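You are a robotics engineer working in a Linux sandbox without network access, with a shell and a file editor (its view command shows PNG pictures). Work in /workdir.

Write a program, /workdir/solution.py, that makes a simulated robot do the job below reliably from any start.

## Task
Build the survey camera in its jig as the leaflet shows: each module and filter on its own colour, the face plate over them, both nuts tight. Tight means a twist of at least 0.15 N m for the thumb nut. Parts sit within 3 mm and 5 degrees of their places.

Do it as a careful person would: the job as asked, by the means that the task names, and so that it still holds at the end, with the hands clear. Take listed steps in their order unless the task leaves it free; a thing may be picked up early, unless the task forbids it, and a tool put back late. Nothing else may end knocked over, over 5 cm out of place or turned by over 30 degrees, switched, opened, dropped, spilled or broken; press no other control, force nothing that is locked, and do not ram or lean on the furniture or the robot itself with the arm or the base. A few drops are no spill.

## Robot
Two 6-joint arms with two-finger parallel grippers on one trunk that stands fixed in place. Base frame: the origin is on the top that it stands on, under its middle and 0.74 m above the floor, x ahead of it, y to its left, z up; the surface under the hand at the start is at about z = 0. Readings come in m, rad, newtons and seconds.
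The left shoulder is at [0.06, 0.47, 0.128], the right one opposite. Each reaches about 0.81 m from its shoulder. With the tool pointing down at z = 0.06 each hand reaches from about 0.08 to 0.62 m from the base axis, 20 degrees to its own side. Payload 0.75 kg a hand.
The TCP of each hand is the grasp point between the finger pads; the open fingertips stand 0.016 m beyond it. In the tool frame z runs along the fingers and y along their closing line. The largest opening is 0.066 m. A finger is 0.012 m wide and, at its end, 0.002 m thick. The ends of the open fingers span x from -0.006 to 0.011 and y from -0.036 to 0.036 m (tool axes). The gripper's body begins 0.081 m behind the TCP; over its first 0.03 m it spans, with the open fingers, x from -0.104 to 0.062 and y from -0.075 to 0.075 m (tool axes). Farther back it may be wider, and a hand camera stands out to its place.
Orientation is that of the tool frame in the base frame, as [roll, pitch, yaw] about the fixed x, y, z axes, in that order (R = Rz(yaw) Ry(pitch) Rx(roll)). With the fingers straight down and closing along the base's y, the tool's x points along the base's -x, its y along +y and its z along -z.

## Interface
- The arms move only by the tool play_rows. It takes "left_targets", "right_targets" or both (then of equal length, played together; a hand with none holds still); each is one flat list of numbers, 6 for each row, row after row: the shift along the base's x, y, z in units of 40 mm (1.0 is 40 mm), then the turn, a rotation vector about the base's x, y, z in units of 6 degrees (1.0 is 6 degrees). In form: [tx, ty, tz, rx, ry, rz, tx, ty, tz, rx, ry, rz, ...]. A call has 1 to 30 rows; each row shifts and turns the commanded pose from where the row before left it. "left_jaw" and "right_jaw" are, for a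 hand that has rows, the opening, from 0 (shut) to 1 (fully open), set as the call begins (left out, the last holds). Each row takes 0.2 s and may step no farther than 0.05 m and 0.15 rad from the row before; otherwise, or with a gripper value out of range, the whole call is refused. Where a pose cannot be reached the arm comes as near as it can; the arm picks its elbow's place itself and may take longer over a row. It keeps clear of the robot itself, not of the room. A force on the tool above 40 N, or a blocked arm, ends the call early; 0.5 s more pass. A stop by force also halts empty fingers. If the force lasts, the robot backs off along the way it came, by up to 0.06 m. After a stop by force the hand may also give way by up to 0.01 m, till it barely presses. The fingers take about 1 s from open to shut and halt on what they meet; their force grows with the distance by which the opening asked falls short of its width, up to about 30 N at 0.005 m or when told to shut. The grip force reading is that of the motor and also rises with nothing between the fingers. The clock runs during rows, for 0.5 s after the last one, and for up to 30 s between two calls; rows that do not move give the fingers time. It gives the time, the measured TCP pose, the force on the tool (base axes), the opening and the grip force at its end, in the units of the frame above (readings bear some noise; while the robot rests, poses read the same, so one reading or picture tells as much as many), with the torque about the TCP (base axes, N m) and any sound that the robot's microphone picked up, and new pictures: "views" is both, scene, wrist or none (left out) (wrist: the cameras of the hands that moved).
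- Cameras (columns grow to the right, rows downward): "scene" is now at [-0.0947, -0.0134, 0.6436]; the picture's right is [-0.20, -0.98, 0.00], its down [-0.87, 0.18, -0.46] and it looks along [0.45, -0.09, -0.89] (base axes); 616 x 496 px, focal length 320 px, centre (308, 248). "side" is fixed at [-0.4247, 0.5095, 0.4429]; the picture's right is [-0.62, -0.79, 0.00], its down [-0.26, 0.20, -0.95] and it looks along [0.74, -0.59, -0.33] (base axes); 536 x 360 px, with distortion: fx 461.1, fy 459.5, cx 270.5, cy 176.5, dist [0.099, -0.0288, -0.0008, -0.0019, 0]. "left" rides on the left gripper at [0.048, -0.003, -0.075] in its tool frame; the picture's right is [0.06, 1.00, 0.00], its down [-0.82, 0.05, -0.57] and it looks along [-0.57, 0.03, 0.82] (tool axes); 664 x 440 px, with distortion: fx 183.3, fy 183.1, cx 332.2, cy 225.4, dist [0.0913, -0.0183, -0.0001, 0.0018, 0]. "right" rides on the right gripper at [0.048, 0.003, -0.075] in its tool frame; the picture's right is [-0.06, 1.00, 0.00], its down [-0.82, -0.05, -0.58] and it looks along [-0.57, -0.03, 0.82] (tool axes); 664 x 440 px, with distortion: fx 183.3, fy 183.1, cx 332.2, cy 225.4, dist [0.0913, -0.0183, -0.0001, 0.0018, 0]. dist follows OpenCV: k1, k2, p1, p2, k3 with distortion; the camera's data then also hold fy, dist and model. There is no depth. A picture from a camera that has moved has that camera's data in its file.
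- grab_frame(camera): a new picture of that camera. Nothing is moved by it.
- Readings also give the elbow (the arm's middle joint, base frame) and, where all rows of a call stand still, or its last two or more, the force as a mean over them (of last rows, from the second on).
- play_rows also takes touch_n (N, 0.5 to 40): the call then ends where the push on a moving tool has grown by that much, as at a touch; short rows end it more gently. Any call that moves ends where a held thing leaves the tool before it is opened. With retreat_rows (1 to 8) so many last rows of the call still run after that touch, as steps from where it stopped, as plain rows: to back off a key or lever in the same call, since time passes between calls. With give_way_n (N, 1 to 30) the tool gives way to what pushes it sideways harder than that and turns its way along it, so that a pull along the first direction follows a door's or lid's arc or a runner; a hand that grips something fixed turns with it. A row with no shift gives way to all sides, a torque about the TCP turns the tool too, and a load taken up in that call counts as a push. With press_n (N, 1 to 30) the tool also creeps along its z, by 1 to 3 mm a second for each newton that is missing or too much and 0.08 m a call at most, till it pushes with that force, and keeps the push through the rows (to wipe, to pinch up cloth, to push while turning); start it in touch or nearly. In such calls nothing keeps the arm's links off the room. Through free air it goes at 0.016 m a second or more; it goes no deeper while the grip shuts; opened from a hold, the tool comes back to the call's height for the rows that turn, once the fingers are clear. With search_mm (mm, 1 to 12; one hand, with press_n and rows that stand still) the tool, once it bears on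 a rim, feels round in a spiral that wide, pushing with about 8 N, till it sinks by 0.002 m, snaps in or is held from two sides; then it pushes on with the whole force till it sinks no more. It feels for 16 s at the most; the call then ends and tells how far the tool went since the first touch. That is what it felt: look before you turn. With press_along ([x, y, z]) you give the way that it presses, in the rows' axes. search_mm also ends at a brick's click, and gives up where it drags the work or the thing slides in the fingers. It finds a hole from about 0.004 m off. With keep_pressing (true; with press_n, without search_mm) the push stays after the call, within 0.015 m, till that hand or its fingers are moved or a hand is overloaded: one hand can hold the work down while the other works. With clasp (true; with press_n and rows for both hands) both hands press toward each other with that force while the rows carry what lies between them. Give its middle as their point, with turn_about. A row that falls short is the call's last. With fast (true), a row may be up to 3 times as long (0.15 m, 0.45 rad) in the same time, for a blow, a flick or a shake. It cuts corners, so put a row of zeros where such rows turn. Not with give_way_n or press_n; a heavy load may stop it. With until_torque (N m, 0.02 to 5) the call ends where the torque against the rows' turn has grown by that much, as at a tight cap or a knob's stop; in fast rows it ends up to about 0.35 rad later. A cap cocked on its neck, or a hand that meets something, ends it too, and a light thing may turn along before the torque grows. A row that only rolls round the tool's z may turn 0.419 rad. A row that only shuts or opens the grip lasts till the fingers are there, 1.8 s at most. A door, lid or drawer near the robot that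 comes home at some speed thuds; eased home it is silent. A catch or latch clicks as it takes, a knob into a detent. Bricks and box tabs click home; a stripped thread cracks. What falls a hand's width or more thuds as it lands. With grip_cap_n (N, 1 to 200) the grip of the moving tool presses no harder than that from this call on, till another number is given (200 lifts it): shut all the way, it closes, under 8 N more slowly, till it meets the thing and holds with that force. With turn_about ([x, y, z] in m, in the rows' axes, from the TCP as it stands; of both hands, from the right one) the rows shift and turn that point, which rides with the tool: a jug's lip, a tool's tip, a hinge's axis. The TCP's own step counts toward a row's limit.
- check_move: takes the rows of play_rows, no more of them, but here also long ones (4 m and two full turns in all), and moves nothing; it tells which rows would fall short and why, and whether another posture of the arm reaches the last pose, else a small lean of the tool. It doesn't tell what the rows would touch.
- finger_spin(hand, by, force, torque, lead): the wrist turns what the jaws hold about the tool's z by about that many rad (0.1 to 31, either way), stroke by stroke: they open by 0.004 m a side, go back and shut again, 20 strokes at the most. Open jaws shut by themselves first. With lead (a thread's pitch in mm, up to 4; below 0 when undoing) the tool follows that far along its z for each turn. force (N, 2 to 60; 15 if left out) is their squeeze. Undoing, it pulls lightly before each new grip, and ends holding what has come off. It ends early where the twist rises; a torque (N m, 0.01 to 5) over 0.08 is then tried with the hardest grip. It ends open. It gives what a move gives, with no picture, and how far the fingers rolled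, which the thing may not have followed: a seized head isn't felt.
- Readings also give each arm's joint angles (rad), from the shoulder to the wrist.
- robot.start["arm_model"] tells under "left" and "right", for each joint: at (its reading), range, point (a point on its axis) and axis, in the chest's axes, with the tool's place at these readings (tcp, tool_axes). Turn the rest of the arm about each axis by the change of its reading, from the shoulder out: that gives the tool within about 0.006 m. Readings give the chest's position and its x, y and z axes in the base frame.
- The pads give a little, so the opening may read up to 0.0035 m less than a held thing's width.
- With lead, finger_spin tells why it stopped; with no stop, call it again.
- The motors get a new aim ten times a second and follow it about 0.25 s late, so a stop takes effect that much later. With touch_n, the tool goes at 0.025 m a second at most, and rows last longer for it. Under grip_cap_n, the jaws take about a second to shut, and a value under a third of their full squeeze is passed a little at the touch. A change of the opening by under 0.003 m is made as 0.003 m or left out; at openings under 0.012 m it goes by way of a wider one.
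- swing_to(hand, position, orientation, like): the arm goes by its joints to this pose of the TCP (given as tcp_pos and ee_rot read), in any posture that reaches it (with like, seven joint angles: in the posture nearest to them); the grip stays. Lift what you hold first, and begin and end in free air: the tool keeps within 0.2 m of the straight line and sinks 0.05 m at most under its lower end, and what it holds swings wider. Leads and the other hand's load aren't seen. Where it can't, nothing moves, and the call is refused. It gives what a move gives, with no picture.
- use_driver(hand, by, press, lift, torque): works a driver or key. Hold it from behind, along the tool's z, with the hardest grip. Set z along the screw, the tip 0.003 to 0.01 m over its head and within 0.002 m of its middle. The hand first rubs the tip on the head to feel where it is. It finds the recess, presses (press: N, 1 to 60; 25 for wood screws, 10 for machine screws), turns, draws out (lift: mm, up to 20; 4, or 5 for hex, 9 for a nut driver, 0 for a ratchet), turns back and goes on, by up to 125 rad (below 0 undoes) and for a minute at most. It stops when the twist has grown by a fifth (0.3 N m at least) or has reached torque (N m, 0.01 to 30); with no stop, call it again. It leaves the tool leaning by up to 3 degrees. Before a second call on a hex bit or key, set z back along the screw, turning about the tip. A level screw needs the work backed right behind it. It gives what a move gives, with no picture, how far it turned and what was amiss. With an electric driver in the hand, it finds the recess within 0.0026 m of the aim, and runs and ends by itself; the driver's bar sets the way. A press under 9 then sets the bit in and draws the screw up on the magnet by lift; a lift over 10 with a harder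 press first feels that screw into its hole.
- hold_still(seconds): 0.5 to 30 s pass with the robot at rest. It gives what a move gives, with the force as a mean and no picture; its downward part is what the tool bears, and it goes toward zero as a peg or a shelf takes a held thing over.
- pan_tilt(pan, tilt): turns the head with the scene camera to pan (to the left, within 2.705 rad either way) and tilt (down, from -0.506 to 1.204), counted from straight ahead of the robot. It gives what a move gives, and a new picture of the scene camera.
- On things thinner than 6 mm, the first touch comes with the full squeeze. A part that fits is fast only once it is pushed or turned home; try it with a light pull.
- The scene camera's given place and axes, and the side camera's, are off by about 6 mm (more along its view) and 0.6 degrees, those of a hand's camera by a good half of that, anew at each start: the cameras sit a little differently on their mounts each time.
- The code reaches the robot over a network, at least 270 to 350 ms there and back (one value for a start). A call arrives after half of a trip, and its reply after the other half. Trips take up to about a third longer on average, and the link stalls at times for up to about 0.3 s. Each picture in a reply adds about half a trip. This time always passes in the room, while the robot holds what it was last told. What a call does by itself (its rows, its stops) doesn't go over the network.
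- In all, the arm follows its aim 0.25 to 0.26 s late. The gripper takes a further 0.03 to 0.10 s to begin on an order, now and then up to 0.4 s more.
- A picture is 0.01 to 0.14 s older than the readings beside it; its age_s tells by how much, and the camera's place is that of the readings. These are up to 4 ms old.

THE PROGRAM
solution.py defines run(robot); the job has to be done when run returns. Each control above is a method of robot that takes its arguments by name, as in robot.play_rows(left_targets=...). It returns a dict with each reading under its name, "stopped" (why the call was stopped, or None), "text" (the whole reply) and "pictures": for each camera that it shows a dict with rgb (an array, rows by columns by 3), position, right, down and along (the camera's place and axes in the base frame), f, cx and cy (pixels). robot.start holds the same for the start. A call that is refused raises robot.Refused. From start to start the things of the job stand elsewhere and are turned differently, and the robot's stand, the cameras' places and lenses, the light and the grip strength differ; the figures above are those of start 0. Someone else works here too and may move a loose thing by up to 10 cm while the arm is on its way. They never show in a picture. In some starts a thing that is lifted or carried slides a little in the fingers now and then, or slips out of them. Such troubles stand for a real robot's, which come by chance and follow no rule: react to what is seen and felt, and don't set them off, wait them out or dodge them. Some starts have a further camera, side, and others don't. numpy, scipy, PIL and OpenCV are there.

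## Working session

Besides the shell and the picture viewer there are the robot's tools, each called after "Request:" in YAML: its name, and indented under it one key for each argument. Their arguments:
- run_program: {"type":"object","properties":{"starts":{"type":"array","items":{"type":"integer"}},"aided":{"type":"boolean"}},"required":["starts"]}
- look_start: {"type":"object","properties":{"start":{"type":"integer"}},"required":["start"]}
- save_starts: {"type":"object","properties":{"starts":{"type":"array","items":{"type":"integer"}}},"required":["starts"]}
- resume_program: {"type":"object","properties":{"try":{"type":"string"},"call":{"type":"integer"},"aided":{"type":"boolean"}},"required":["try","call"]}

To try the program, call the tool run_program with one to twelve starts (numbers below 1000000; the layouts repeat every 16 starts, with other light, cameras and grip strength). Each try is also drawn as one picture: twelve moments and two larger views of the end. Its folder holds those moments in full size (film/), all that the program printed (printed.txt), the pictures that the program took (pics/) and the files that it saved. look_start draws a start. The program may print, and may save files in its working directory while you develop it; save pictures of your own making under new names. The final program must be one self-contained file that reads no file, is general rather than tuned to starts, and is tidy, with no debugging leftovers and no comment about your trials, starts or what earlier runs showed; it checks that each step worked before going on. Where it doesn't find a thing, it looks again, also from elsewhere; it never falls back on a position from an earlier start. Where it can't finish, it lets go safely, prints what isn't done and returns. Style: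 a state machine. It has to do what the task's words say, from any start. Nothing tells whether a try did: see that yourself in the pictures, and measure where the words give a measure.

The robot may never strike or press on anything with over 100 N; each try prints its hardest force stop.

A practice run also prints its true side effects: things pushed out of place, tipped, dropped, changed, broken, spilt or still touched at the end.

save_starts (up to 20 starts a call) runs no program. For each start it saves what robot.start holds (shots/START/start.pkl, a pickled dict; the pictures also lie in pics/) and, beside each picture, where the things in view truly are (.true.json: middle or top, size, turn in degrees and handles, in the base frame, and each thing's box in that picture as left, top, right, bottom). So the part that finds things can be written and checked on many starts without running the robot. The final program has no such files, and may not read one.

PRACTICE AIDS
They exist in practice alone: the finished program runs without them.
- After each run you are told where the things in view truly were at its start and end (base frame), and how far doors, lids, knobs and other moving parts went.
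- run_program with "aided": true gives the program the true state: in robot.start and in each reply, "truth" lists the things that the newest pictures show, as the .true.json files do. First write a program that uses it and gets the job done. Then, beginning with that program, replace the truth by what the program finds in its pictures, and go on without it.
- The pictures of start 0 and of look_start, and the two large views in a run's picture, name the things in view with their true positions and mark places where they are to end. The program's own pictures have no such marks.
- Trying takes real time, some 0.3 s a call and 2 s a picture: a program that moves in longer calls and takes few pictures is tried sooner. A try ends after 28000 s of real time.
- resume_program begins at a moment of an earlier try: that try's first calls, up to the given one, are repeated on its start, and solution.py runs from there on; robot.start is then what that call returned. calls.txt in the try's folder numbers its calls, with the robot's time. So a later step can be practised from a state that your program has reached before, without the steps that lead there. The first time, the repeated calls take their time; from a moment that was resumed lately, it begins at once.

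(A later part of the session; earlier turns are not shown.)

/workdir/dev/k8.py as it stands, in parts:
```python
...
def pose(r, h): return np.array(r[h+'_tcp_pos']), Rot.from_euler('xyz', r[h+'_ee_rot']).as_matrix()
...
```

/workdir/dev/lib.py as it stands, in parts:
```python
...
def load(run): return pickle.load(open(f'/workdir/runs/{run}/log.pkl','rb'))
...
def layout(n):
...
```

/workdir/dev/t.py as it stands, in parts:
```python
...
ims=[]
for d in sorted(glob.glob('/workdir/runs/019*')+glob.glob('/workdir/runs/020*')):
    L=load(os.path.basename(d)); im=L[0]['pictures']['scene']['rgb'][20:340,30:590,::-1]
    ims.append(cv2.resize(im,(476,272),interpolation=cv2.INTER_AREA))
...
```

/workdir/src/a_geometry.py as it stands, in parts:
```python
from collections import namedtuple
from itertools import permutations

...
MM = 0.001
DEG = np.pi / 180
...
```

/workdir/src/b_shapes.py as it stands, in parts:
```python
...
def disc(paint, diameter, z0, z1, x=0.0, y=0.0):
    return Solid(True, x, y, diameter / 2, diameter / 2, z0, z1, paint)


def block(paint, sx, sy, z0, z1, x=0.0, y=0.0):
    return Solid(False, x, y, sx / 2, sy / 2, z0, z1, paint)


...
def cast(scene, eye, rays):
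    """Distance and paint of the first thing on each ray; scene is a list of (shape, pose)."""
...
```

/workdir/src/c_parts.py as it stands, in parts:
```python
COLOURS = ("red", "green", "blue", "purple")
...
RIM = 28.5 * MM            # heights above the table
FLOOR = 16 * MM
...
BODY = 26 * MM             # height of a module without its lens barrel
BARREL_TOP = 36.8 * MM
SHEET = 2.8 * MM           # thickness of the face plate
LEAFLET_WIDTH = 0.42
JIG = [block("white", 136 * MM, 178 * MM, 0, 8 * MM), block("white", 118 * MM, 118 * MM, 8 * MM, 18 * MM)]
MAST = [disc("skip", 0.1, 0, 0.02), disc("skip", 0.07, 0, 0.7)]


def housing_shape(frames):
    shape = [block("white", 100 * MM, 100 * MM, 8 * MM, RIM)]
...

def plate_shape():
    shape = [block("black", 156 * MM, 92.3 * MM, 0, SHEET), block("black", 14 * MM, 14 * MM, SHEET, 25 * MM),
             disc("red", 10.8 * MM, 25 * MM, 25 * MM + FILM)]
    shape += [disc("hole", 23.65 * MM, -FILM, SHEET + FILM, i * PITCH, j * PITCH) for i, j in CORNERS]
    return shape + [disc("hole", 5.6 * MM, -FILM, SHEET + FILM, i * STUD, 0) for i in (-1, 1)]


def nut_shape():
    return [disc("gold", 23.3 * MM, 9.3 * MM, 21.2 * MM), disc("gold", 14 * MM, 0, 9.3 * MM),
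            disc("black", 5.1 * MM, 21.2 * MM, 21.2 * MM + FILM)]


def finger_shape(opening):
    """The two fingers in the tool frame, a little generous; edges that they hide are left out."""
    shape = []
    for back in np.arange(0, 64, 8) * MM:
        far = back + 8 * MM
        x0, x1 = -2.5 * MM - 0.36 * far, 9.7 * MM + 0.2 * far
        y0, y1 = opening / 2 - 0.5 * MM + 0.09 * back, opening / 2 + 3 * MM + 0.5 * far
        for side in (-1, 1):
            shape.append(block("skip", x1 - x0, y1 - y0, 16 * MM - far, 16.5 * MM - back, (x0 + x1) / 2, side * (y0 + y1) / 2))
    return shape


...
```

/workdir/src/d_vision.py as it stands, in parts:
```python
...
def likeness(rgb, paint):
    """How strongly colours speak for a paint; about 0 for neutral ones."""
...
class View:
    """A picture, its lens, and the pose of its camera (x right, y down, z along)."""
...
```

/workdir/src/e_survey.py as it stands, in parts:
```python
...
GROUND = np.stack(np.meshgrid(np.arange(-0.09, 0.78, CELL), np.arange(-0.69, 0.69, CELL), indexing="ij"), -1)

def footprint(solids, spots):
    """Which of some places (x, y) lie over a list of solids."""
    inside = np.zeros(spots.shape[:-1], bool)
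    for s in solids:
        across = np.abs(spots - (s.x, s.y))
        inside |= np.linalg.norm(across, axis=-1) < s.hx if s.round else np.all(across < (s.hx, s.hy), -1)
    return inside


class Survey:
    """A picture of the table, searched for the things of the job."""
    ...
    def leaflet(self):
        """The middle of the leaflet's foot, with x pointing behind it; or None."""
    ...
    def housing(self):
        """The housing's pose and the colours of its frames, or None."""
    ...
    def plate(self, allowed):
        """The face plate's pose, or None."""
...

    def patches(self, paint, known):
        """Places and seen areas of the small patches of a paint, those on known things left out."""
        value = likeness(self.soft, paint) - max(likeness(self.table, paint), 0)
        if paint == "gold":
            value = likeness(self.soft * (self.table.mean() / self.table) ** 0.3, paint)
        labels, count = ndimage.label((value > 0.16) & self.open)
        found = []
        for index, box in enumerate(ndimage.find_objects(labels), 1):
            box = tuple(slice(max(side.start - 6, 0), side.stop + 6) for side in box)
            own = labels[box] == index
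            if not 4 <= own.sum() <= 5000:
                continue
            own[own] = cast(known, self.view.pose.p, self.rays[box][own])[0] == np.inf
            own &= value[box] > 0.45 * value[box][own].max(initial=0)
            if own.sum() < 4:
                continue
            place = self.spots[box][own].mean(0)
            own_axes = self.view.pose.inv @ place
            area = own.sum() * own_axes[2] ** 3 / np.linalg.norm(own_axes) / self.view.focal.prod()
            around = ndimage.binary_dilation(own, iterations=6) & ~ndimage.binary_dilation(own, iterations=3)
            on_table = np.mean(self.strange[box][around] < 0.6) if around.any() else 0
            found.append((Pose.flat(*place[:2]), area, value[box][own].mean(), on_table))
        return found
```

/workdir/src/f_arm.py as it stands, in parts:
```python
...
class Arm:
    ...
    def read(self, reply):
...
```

View /workdir/view/m16.png

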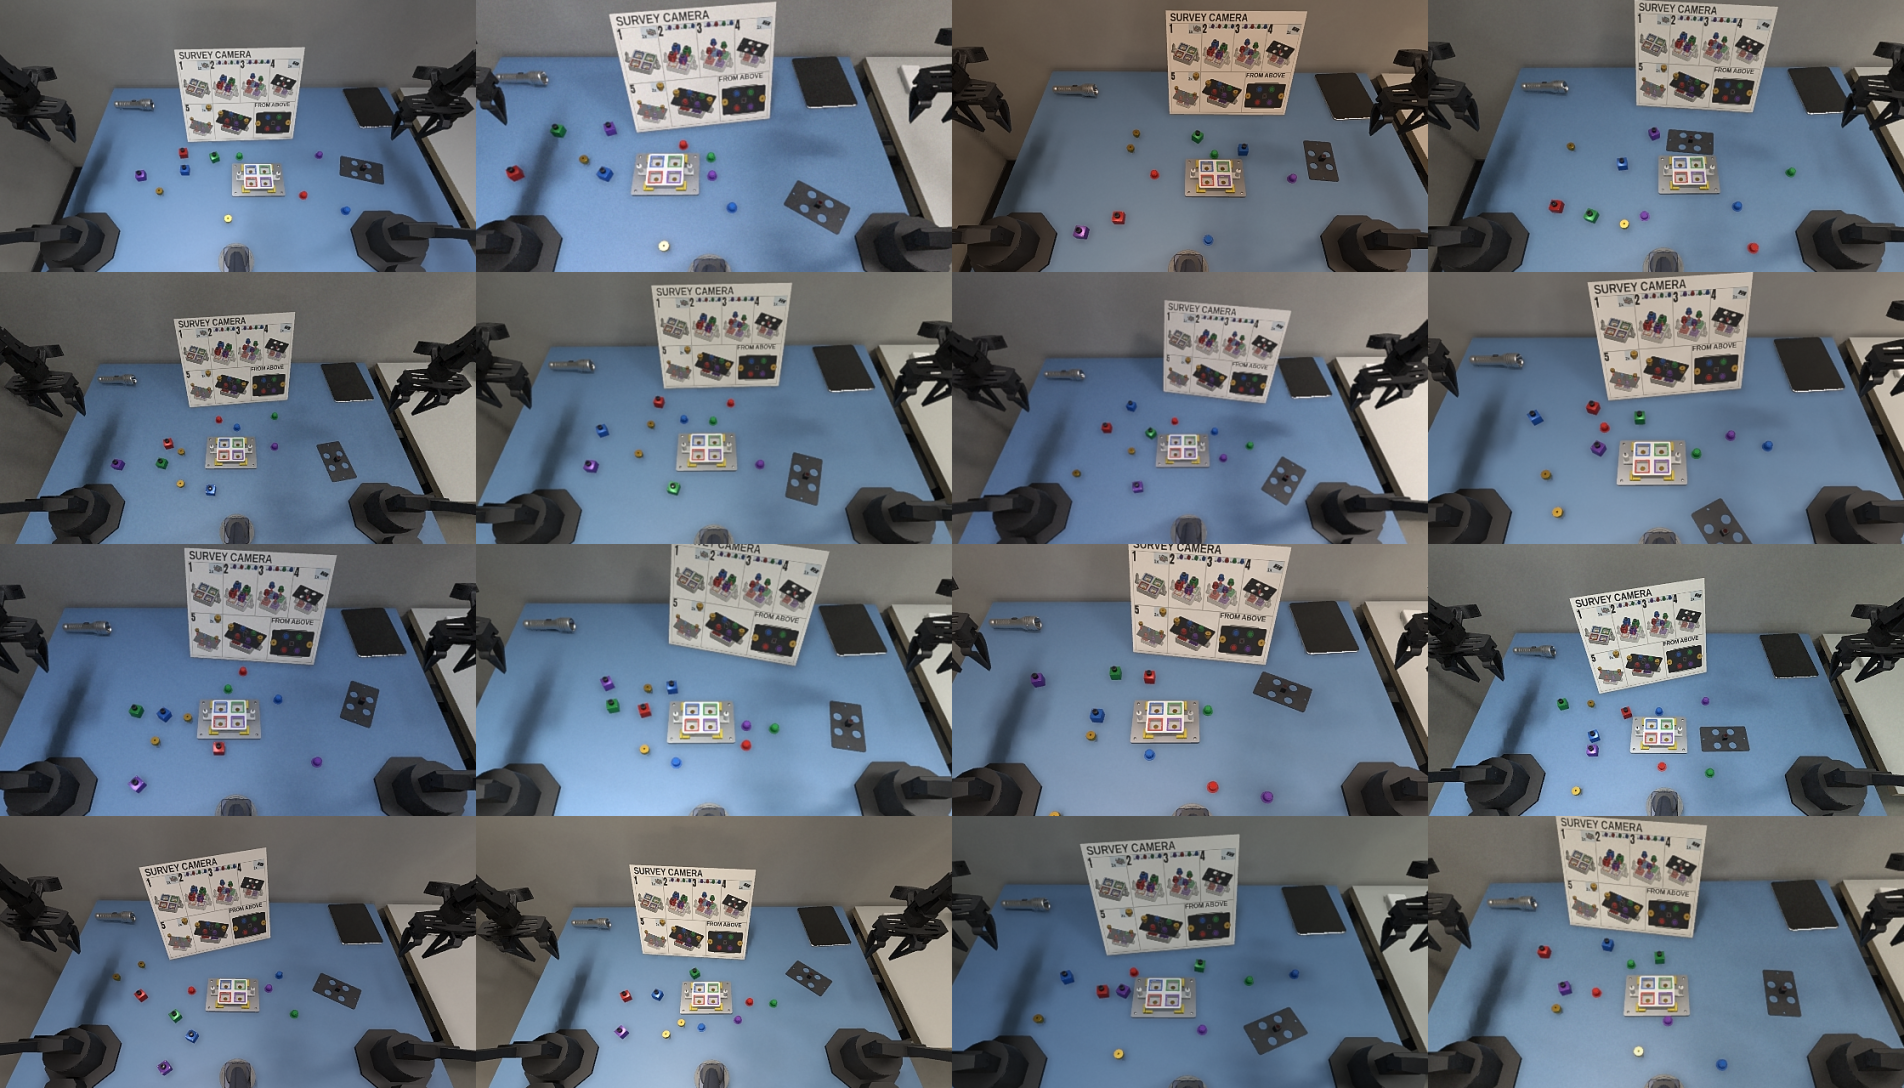

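```bash
cd /workdir && df -h . | tail -1 && du -sh runs && cut -c1-330 runs/016_start20/say.txt | head -24 && echo ... && cut -c1-260 runs/016_start20/say.txt | tail -22 | head -18; ls runs/016_start20/pics | head -4; head -5 runs/016_start20/calls.txt | cut -c1-200
```

```text
/dev/vda        252G  2.3G   79G   3% /
738M	runs
  held 0.94 1.0 41 [ 0.2 -0.4 -0.5 18.8  2.5 -0.1] sig [    0.1     0.1     0.1   232.9   715.1 31613.4]
[0.   0.   0.02] ([([290.0, -47.0, 79.0], 51.0, 0)], [([288.0, 20.0, 32.0], -90.0, 0)])
above plate 0.82 162 [-0.2  1.2 -9.6] nut 0.93 37 rel [ 2.6 -0.2 20.4] inhand [ 0.2 -0.1 19.2] ([([291.0, -46.0, 76.0], -142.0, 0)], [([288.0, 20.0, 32.0], -90.0, 0)]) (538.3, None, 22.8, 33.1, [1.9, -6.3, 3.9], [0.3, 0.12, 0.04]) [ -1.3 -13.   -3.2   0.5  -2.4  -3.4]
hover plate 0.82 155 [-0.5  0.2 -9.9] nut 0.8 33 rel [-0.4 -0.3 10.1] inhand [ 0.8  0.1 19.7] ([([288.0, -46.0, 66.0], -140.0, 7)], [([288.0, 21.0, 32.0], -90.0, 0)]) (550.6, None, 22.8, 32.8, [0.4, -1.6, -1.1], [0.06, -0.1, 0.01]) [ -2.1 -16.5 -16.3   1.6   6.4  -4. ]
down plate 0.81 169 [ 0.1 -0.7 -9.7] nut 1.0 42 rel [-0.  -1.6  9.5] inhand [ 1.1 -0.  19.4] ([([288.0, -48.0, 65.0], -139.0, 0)], [([288.0, 20.0, 32.0], -90.0, 0)]) (554.1, None, 22.8, 33.8, [-5.0, 12.1, -0.8], [-0.29, -0.11, 0.0]) [ -1.9 -16.   -0.6  -0.1  -2.3  -4.2]
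half plate 0.88 138 [ 0.5 -0.5 -9.7] nut 0.93 39 rel [-0.8  0.1  8.7] inhand [ 1.  -0.  19.6] ([([288.0, -48.0, 64.0], 59.0, 0)], [([288.0, 20.0, 32.0], -90.0, 0)]) (558.3, None, 22.8, 32.9, [-3.0, 8.0, -0.2], [-0.39, -0.03, 0.07]) [ -1.4 -13.2  -7.6  -0.5   4.3  -3.3]
full plate 0.84 117 [ 0.3 -0.2 -9.6] nut 0.98 40 rel [ 0.5 -1.4  8.9] inhand [ 1.3  0.1 18.9] ([([289.0, -48.0, 64.0], -105.0, 0)], [([288.0, 20.0, 32.0], -90.0, 0)]) (562.6, None, 22.8, 33.1, [-4.7, 7.2, 1.2], [-0.05, -0.13, 0.07]) [ -0.9 -17.3  -1.2  -1.   -3.1  -0.6]
open0 plate 0.84 211 [ 0.3 -0.3 -9.6] nut 0.95 55 rel [-0.  -1.5  8.5] inhand [ 0.7  0.2 20.4] ([([289.0, -48.0, 64.0], -105.0, 0)], [([288.0, 20.0, 32.0], -90.0, 0)]) (570.2, None, 32.6, 0.1, [2.9, -8.0, 4.3], [0.28, 0.15, -0.01]) [ -0.6 -16.   -5.8  -0.3   0.8   2. ]
   settled [ 0.3 -0.2  0.4 -4.5  3.9 -0. ]
   closed (571.8, None, 22.4, 32.6, [-6.8, 14.1, -1.2], [-0.33, -0.09, 0.02])
   rolled False -2.8354559727508653 (575.6, None, 22.4, 32.9, [3.6, -10.4, 7.1], [0.33, 0.12, 0.07]) ["left joints allow a turn about the tool's z of: [0.175, -5.76]"]
end0 plate 0.85 118 [-0.2  1.6 -9.6] nut 0.98 40 rel [ 0.7 -1.4  8.3] inhand [ 0.7 -0.1 19.8] ([([289.0, -48.0, 63.0], -68.0, 0)], [([288.0, 20.0, 32.0], -90.0, 0)]) (576.7, None, 22.4, 33.2, [4.4, -11.9, 7.1], [0.31, 0.17, -0.01]) [ -0.5 -17.2  -6.3  -1.1   1.9  -6.1]
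open1 plate 0.82 207 [-0.   1.6 -9.5] nut 0.93 51 rel [-0.  -1.4  7.7] inhand [ 0.8  1.1 19.9] ([([288.0, -48.0, 63.0], -68.0, 0)], [([288.0, 20.0, 32.0], -90.0, 0)]) (584.3, None, 32.3, 0.0, [0.7, -3.3, 1.5], [0.13, -0.01, -0.01]) [  0.1 -16.2 -10.3   2.2   2.9   3.8]
   settled [ 0.7 -1.3  1.8 -6.  -0.3 -0. ]
   closed (591.5, None, 22.1, 33.0, [-1.4, 2.4, 2.6], [0.05, 0.09, 0.01])
   rolled False -2.839677337635574 (595.4, None, 22.1, 32.6, [-3.5, 7.5, 1.1], [0.09, -0.06, 0.0]) ["left joints allow a turn about the tool's z of: [0.175, -5.76]"]
end1 plate 0.83 107 [-1.1  1.9 -9.6] nut 1.0 41 rel [ 0.4 -1.2  7.4] inhand [ 0.   0.  20.1] ([([288.0, -47.0, 63.0], -35.0, 0)], [([288.0, 21.0, 32.0], -90.0, 0)]) (596.4, None, 22.1, 32.8, [0.9, -2.0, 0.2], [0.33, 0.14, 0.05]) [  0.3 -15.2  -5.9  -1.8   2.9  -0.8]
open2 plate 0.8 179 [-0.9  1.7 -9.7] nut 0.86 49 rel [-0.1 -1.5  7.3] inhand [ 2.4  0.1 17.2] ([([288.0, -47.0, 63.0], -35.0, 0)], [([288.0, 21.0, 32.0], -90.0, 0)]) (604.0, None, 32.3, 0.1, [-1.7, 5.2, -0.7], [-0.02, 0.02, -0.02]) [  0.4 -17.5  -8.4   1.4  -0.9  -0.2]
   settled [ 0.5  0.7 -1.8  1.9  4.5  0. ]
   closed (611.1, None, 22.4, 33.1, [5.1, -11.4, 4.6], [0.3, 0.26, -0.01])
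   rolled False -2.8391969656819005 (615.0, None, 22.4, 32.8, [1.6, -2.5, 0.1], [0.25, 0.18, 0.09]) ["left joints allow a turn about the tool's z of: [0.175, -5.76]"]
end2 plate 0.88 121 [ 1.  1. -7.] nut 1.0 41 rel [ 0.6 -1.2  6.7] inhand [ 2.   0.3 18.2] ([([289.0, -47.0, 65.0], -2.0, 1)], [([289.0, 20.0, 33.0], -90.0, 1)]) (616.1, None, 22.4, 32.6, [-1.0, 1.3, 0.2], [0.28, -0.07, 0.06]) [  1.  -21.9   0.9   1.8  -8.1  -5.2]
open3 plate 0.86 216 [ 1.2  1.2 -9.9] nut 0.9 53 rel [-0.4 -1.7  6.6] inhand [ 1.8 -0.1 22.5] ([([289.0, -48.0, 62.0], -2.0, 0)], [([289.0, 20.0, 32.0], -90.0, 0)]) (623.6, None, 32.3, 0.0, [-0.1, 0.3, 0.5], [0.13, 0.05, -0.05]) [  0.5 -20.   -2.1   0.5  -4.1   1.1]
   settled [ 0.4  0.4  0.2  2.4 -2.3 -0. ]
...
right_grip_width: 0.0241
right_grip_force: 0.0
right_joint angles: [0.03, -0.431, 0.0, 2.051, -0.061, 1.491, -0.009]
right_elbow: [-0.011, -0.472, 0.4251]
left joints allow a turn about the tool's z of: [5.411, -0.524]
chest position: [-0.0001, 0.0001, 0.1281]
chest axes: [[1.0, 0.0, 0.0], [0.0, 1.0, 0.0], [0.0, 0.0, 1.0]]
head pan, tilt: [-0.023, 0.941]
  more 2.413 (712.9, None, 22.1, 33.0, [7.2, -17.5, 9.8], [0.34, 0.15, 0.36]) [ -0.4 -13.8  -5.7   1.7   4.4 -20.8] ["left joints allow a turn about the tool's z of: [5.411, -0.524]"]
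  more 2.399 (713.9, None, 22.1, 32.9, [-6.7, 16.9, -1.0], [-0.41, 0.0, 0.32]) [ -0.3 -13.5  -5.8   1.1   4.9 -27.2] ["left joints allow a turn about the tool's z of: [5.411, -0.698]"]
  more 2.378 (714.9, None, 22.1, 32.9, [-5.8, 14.4, 0.0], [-0.4, -0.07, 0.4]) [ -0.4 -13.7  -5.9   1.2   4.3 -26.3] ["left joints allow a turn about the tool's z of: [5.411, -0.698]"]
  more 2.364 (715.9, None, 22.1, 33.1, [-0.1, -3.8, 2.9], [-0.17, 0.0, 0.39]) [ -0.1 -11.8  -9.4   0.4   8.2 -31.6] ["left joints allow a turn about the tool's z of: [5.236, -0.698]"]
  more 2.343 (717.0, None, 22.4, 33.2, [-2.8, 7.4, -0.3], [-0.3, 0.0, 0.37]) [ -0.6 -12.   -8.9   1.2   7.1 -31.4] ["left joints allow a turn about the tool's z of: [5.236, -0.698]"]
  more 2.326 (718.0, None, 22.4, 33.1, [-3.6, 6.5, -0.5], [-0.27, 0.0, 0.39]) [ -0.7 -12.7  -7.7   1.5   5.7 -34.5] ["left joints allow a turn about the tool's z of: [5.236, -0.698]"]
  more 2.309 (719.1, None, 22.1, 32.8, [-1.0, 1.0, 2.3], [-0.06, 0.1, 0.43]) [ -0.7 -13.1  -7.    1.1   5.9 -37.2] ["left joints allow a turn about the tool's z of: [5.236, -0.698]"]
  more 2.286 (720.1, None, 22.4, 33.4, [4.0, -10.5, 4.3], [0.3, 0.19, 0.43]) [ -1.2 -13.3  -7.    1.5   5.3 -33.9] ["left joints allow a turn about the tool's z of: [5.236, -0.698]"]
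  more 2.266 (721.1, None, 22.4, 32.8, [-5.1, 10.2, -0.2], [-0.19, -0.01, 0.39]) [ -1.2 -12.7  -7.6   1.2   5.8 -33.6] ["left joints allow a turn about the tool's z of: [5.236, -0.698]"]
  more 2.245 (722.2, None, 22.4, 33.4, [-4.9, 9.8, 0.6], [-0.12, -0.01, 0.37]) [ -1.6 -13.1  -7.    1.4   6.5 -33.4] ["left joints allow a turn about the tool's z of: [5.236, -0.698]"]
301_left.json
301_left.png
303_left.json
303_left.png
1 1.4 s swing_to
2 3.9 s play_rows
3 5.0 s swing_to
4 9.4 s play_rows
5 15.3 s play_rows
```

```bash
cd /workdir && python - <<'EOF'
import re
p='src/a_geometry.py'; s=open(p).read()
s=s.replace("from collections import namedtuple\n","from collections import Counter, namedtuple\n")
open(p,'w').write(s)

p='src/c_parts.py'; s=open(p).read()
s=s.replace('''LEAFLET_WIDTH = 0.42
''','''SEAT = FLOOR + 0.5 * MM    # underside of a seated module
LEAFLET_WIDTH = 0.42
LEAFLET_LEAN = 20 * DEG
LEAFLET = [block("skip", 0.15, LEAFLET_WIDTH, 0, 0.285, 0.075)]
''')
s=s.replace('''MAST = [disc("skip", 0.1, 0, 0.02), disc("skip", 0.07, 0, 0.7)]
''','''MAST = [disc("skip", 0.1, 0, 0.02), disc("skip", 0.07, 0, 0.7)]
ARM_BASE = [disc("skip", 0.19, 0, 0.03), disc("skip", 0.11, 0, 0.17)]
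TABLE = [block("skip", 2, 2, -0.1, 0)]
''')
s=s.replace("def plate_shape():\n    shape = [block(\"black\", 156 * MM, 92.3 * MM, 0, SHEET), block(\"black\", 14 * MM, 14 * MM, SHEET, 25 * MM),",
 "def plate_shape(paint=\"black\"):\n    shape = [block(paint, 156 * MM, 92.3 * MM, 0, SHEET), block(paint, 14 * MM, 14 * MM, SHEET, 25 * MM),")
s=s.replace('''def nut_shape():
    return [disc("gold", 23.3 * MM, 9.3 * MM, 21.2 * MM), disc("gold", 14 * MM, 0, 9.3 * MM),''','''def nut_shape(paint="gold"):
    return [disc(paint, 23.3 * MM, 9.3 * MM, 21.2 * MM), disc(paint, 14 * MM, 0, 9.3 * MM),''')
s=s.replace('''def finger_shape(opening):''','''# width: what the jaws read on it; opening, release: the jaws before taking it and after letting it go;
# tips: the fingertips' height over its underside; pad: the point of the tool that is put on its axis;
# top: where the gripped stretch ends; period: the turn after which it looks the same (small if round);
# entry: how far above its seat it first meets the work.
Kind = namedtuple("Kind", "name shape width opening release tips pad top period entry")
MODULE = Kind("camera module", module_shape, 28.7 * MM, 47 * MM, 38 * MM, 8 * MM, (3.3 * MM, 0, 11 * MM), BODY, 90 * DEG, RIM - SEAT)
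FILTER = Kind("lens filter", filter_shape, 20.7 * MM, 42 * MM, 32 * MM, 5 * MM, (3.3 * MM, 0, 11 * MM), 15.7 * MM, 15 * DEG, BARREL_TOP - BODY)
PLATE = Kind("face plate", plate_shape, 15 * MM, 34 * MM, 24 * MM, 6 * MM, (3.3 * MM, 0, 11 * MM), 25 * MM, 180 * DEG, 15.5 * MM)
NUT = Kind("thumb nut", nut_shape, 22.5 * MM, 41 * MM, 32 * MM, 3 * MM, (0.5 * MM, 0, 4 * MM), 21.2 * MM, 15 * DEG, 0)


def finger_shape(opening):''')
open(p,'w').write(s)

p='src/e_survey.py'; s=open(p).read()
i=s.index("    def patches(self")
s=s[:i]+'''    def patches(self, paint, known):
        """The small patches of a paint that lie on the table, those on known things left out."""
        value = likeness(self.soft, paint) - max(likeness(self.table, paint), 0)
        if paint == "gold":
            value = likeness(self.soft * (self.table.mean() / self.table) ** 0.3, paint)
        labels = ndimage.label((value > 0.16) & self.open)[0]
        found = []
        for index, box in enumerate(ndimage.find_objects(labels), 1):
            box = tuple(slice(max(side.start - 6, 0), side.stop + 6) for side in box)
            own = labels[box] == index
            if not 4 <= own.sum() <= 5000:
                continue
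            own[own] = cast(known, self.view.pose.p, self.rays[box][own])[0] == np.inf
            own &= value[box] > 0.45 * value[box][own].max(initial=0)
            if own.sum() < 4:
                continue
            place = self.spots[box][own].mean(0)
            seen = self.view.pose.inv @ place
            area = own.sum() * seen[2] ** 3 / np.linalg.norm(seen) / self.view.focal.prod()
            close = ndimage.binary_dilation(own, iterations=3)
            around = ndimage.binary_dilation(own, iterations=6) & ~close
            if within_work(place) and area < 2500 * MM ** 2 and np.sum(self.strange[box][around] < 0.6) > 0.62 * around.sum():
                dark = np.percentile(self.soft[box][close].max(-1), 2) / np.median(self.soft[box][around].max(-1))
                found.append(Patch(place * (1, 1, 0), area, dark))
        merged = []
        for patch in sorted(found, key=lambda patch: -patch.area):
            twin = next((k for k, other in enumerate(merged) if np.linalg.norm(other.place - patch.place) < 28 * MM), None)
            if twin is None:
                merged.append(patch)
            else:
                merged[twin] = merged[twin]._replace(area=merged[twin].area + patch.area)
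        return [patch for patch in merged if patch.area > 120 * MM ** 2]
'''
s=s.replace('''

def footprint(''','''Patch = namedtuple("Patch", "place area dark")


def within_work(place):
    return (place[..., 0] > -0.06) & (place[..., 0] < 0.6) & (np.abs(place[..., 1]) < 0.66)


def footprint(''')
open(p,'w').write(s)
EOF
cat > dev/sv.py <<'EOF'
from lib import *
import time
for d in sorted(glob.glob('/workdir/runs/019*')+glob.glob('/workdir/runs/020*')):
    L=load(os.path.basename(d)); S=Survey(View(L[0]['pictures']['scene'])); T=layout(int(d[-2:]))
    le=S.leaflet(); h=S.housing(); P=S.plate(np.ones(GROUND.shape[:2],bool))
    known=[(JIG+[block('',.106,.106,0,RIM+.003)],h[0]),(plate_shape(),P),([block('',.3,.44,0,.002,.15)],le)]
    print(d[-2:],end=' ')
    for c in COLOURS+('gold',):
        out=[]
        for p in S.patches(c,known):
            t=min(T,key=lambda t:np.linalg.norm((t['centre']-p.place)[:2])); e=np.linalg.norm((t['centre']-p.place)[:2])
            nm=t['name'].split()[-1][:1] if e<.03 and (c in t['name'] or c=='gold' and 'nut' in t['name']) else 'XX%s'%p.place[:2].round(2)
            out.append(f'{nm} {p.area*1e6:.0f} {p.dark:.2f}')
        print(c[:1].upper(),';'.join(out),end='|')
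    print()
EOF
cd dev && python sv.py
```

```text
32 R m 662 0.34;f 408 0.67|G m 574 0.29;f 352 0.48|B m 835 0.36;f 519 0.73|P m 830 0.32;f 426 0.64|G n 327 0.64;n 213 0.40|
33 R m 834 0.26;f 399 0.68|G m 785 0.27;f 414 0.51|B m 912 0.37;f 514 0.77|P m 832 0.34;f 491 0.68|G n 282 0.65;n 243 0.43|
34 R m 950 0.39;f 515 0.86|G m 766 0.29;f 454 0.49|B m 828 0.34;f 435 0.77|P m 660 0.31;f 544 0.56|G n 340 0.45;XX[0.29 0.1 ] 327 0.87;n 289 0.47|
35 R m 736 0.32;f 442 0.74|G m 718 0.29;f 421 0.46|B m 559 0.36;f 474 0.67|P m 826 0.31;f 445 0.72|G n 354 0.61;n 236 0.43|
36 R m 760 0.33;f 380 0.65|G m 726 0.26;f 405 0.46|B f 468 0.69;m 504 0.49|P m 845 0.28;f 409 0.63|G n 364 0.50;n 306 0.47|
37 R m 732 0.36;f 376 0.70|G m 806 0.42;f 391 0.51|B m 803 0.38;f 453 0.69|P m 841 0.32;f 448 0.65|G n 228 0.50;n 224 0.44|
38 R m 725 0.37;f 363 0.66|G m 726 0.33;f 356 0.47|B m 912 0.46;f 453 0.74|P m 728 0.44;f 458 0.63|G n 236 0.51;n 214 0.46|
39 R m 814 0.35;f 449 0.69|G m 705 0.28;f 426 0.47|B m 804 0.34;f 463 0.68|P m 816 0.30;f 484 0.60|G n 348 0.52;n 308 0.47|
40 R m 572 0.35;f 346 0.60|G m 667 0.24;f 379 0.46|B m 859 0.34;f 510 0.68|P m 748 0.32;f 463 0.64|G n 286 0.43;n 279 0.42|
41 R m 705 0.32;f 447 0.71|G m 748 0.29;f 416 0.50|B m 657 0.37;f 440 0.81|P m 802 0.33;f 466 0.63|G n 304 0.55;n 220 0.43|
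42 R m 783 0.32;f 475 0.81|G m 793 0.26;f 441 0.50|B m 943 0.33;f 436 0.73|P m 906 0.28;f 496 0.67|G n 373 0.48;n 337 0.49|
43 R m 688 0.31;f 415 0.76|G m 756 0.23;f 425 0.52|B f 477 0.67;m 460 0.34|P m 714 0.32;f 429 0.62|G n 357 0.46;n 290 0.42|
44 R m 713 0.27;f 410 0.67|G m 688 0.25;f 424 0.48|B f 499 0.66;m 490 0.45|P m 746 0.34;f 473 0.62|G n 338 0.46;n 291 0.42|
45 R m 669 0.30;f 434 0.69|G m 767 0.31;f 394 0.52|B m 595 0.38;f 444 0.75|P m 603 0.28;f 467 0.66|G n 418 0.53;n 360 0.57;XX[ 0.26 -0.13] 163 0.70|
46 R m 718 0.31;f 394 0.62|G m 677 0.29;f 385 0.48|B m 926 0.34;f 455 0.67|P m 785 0.35;f 470 0.68|G n 328 0.56;n 262 0.46|
47 R m 836 0.36;f 444 0.74|G m 714 0.31;f 427 0.51|B m 938 0.39;f 522 0.80|P m 858 0.33;f 482 0.68|G n 354 0.68;n 275 0.49|
```

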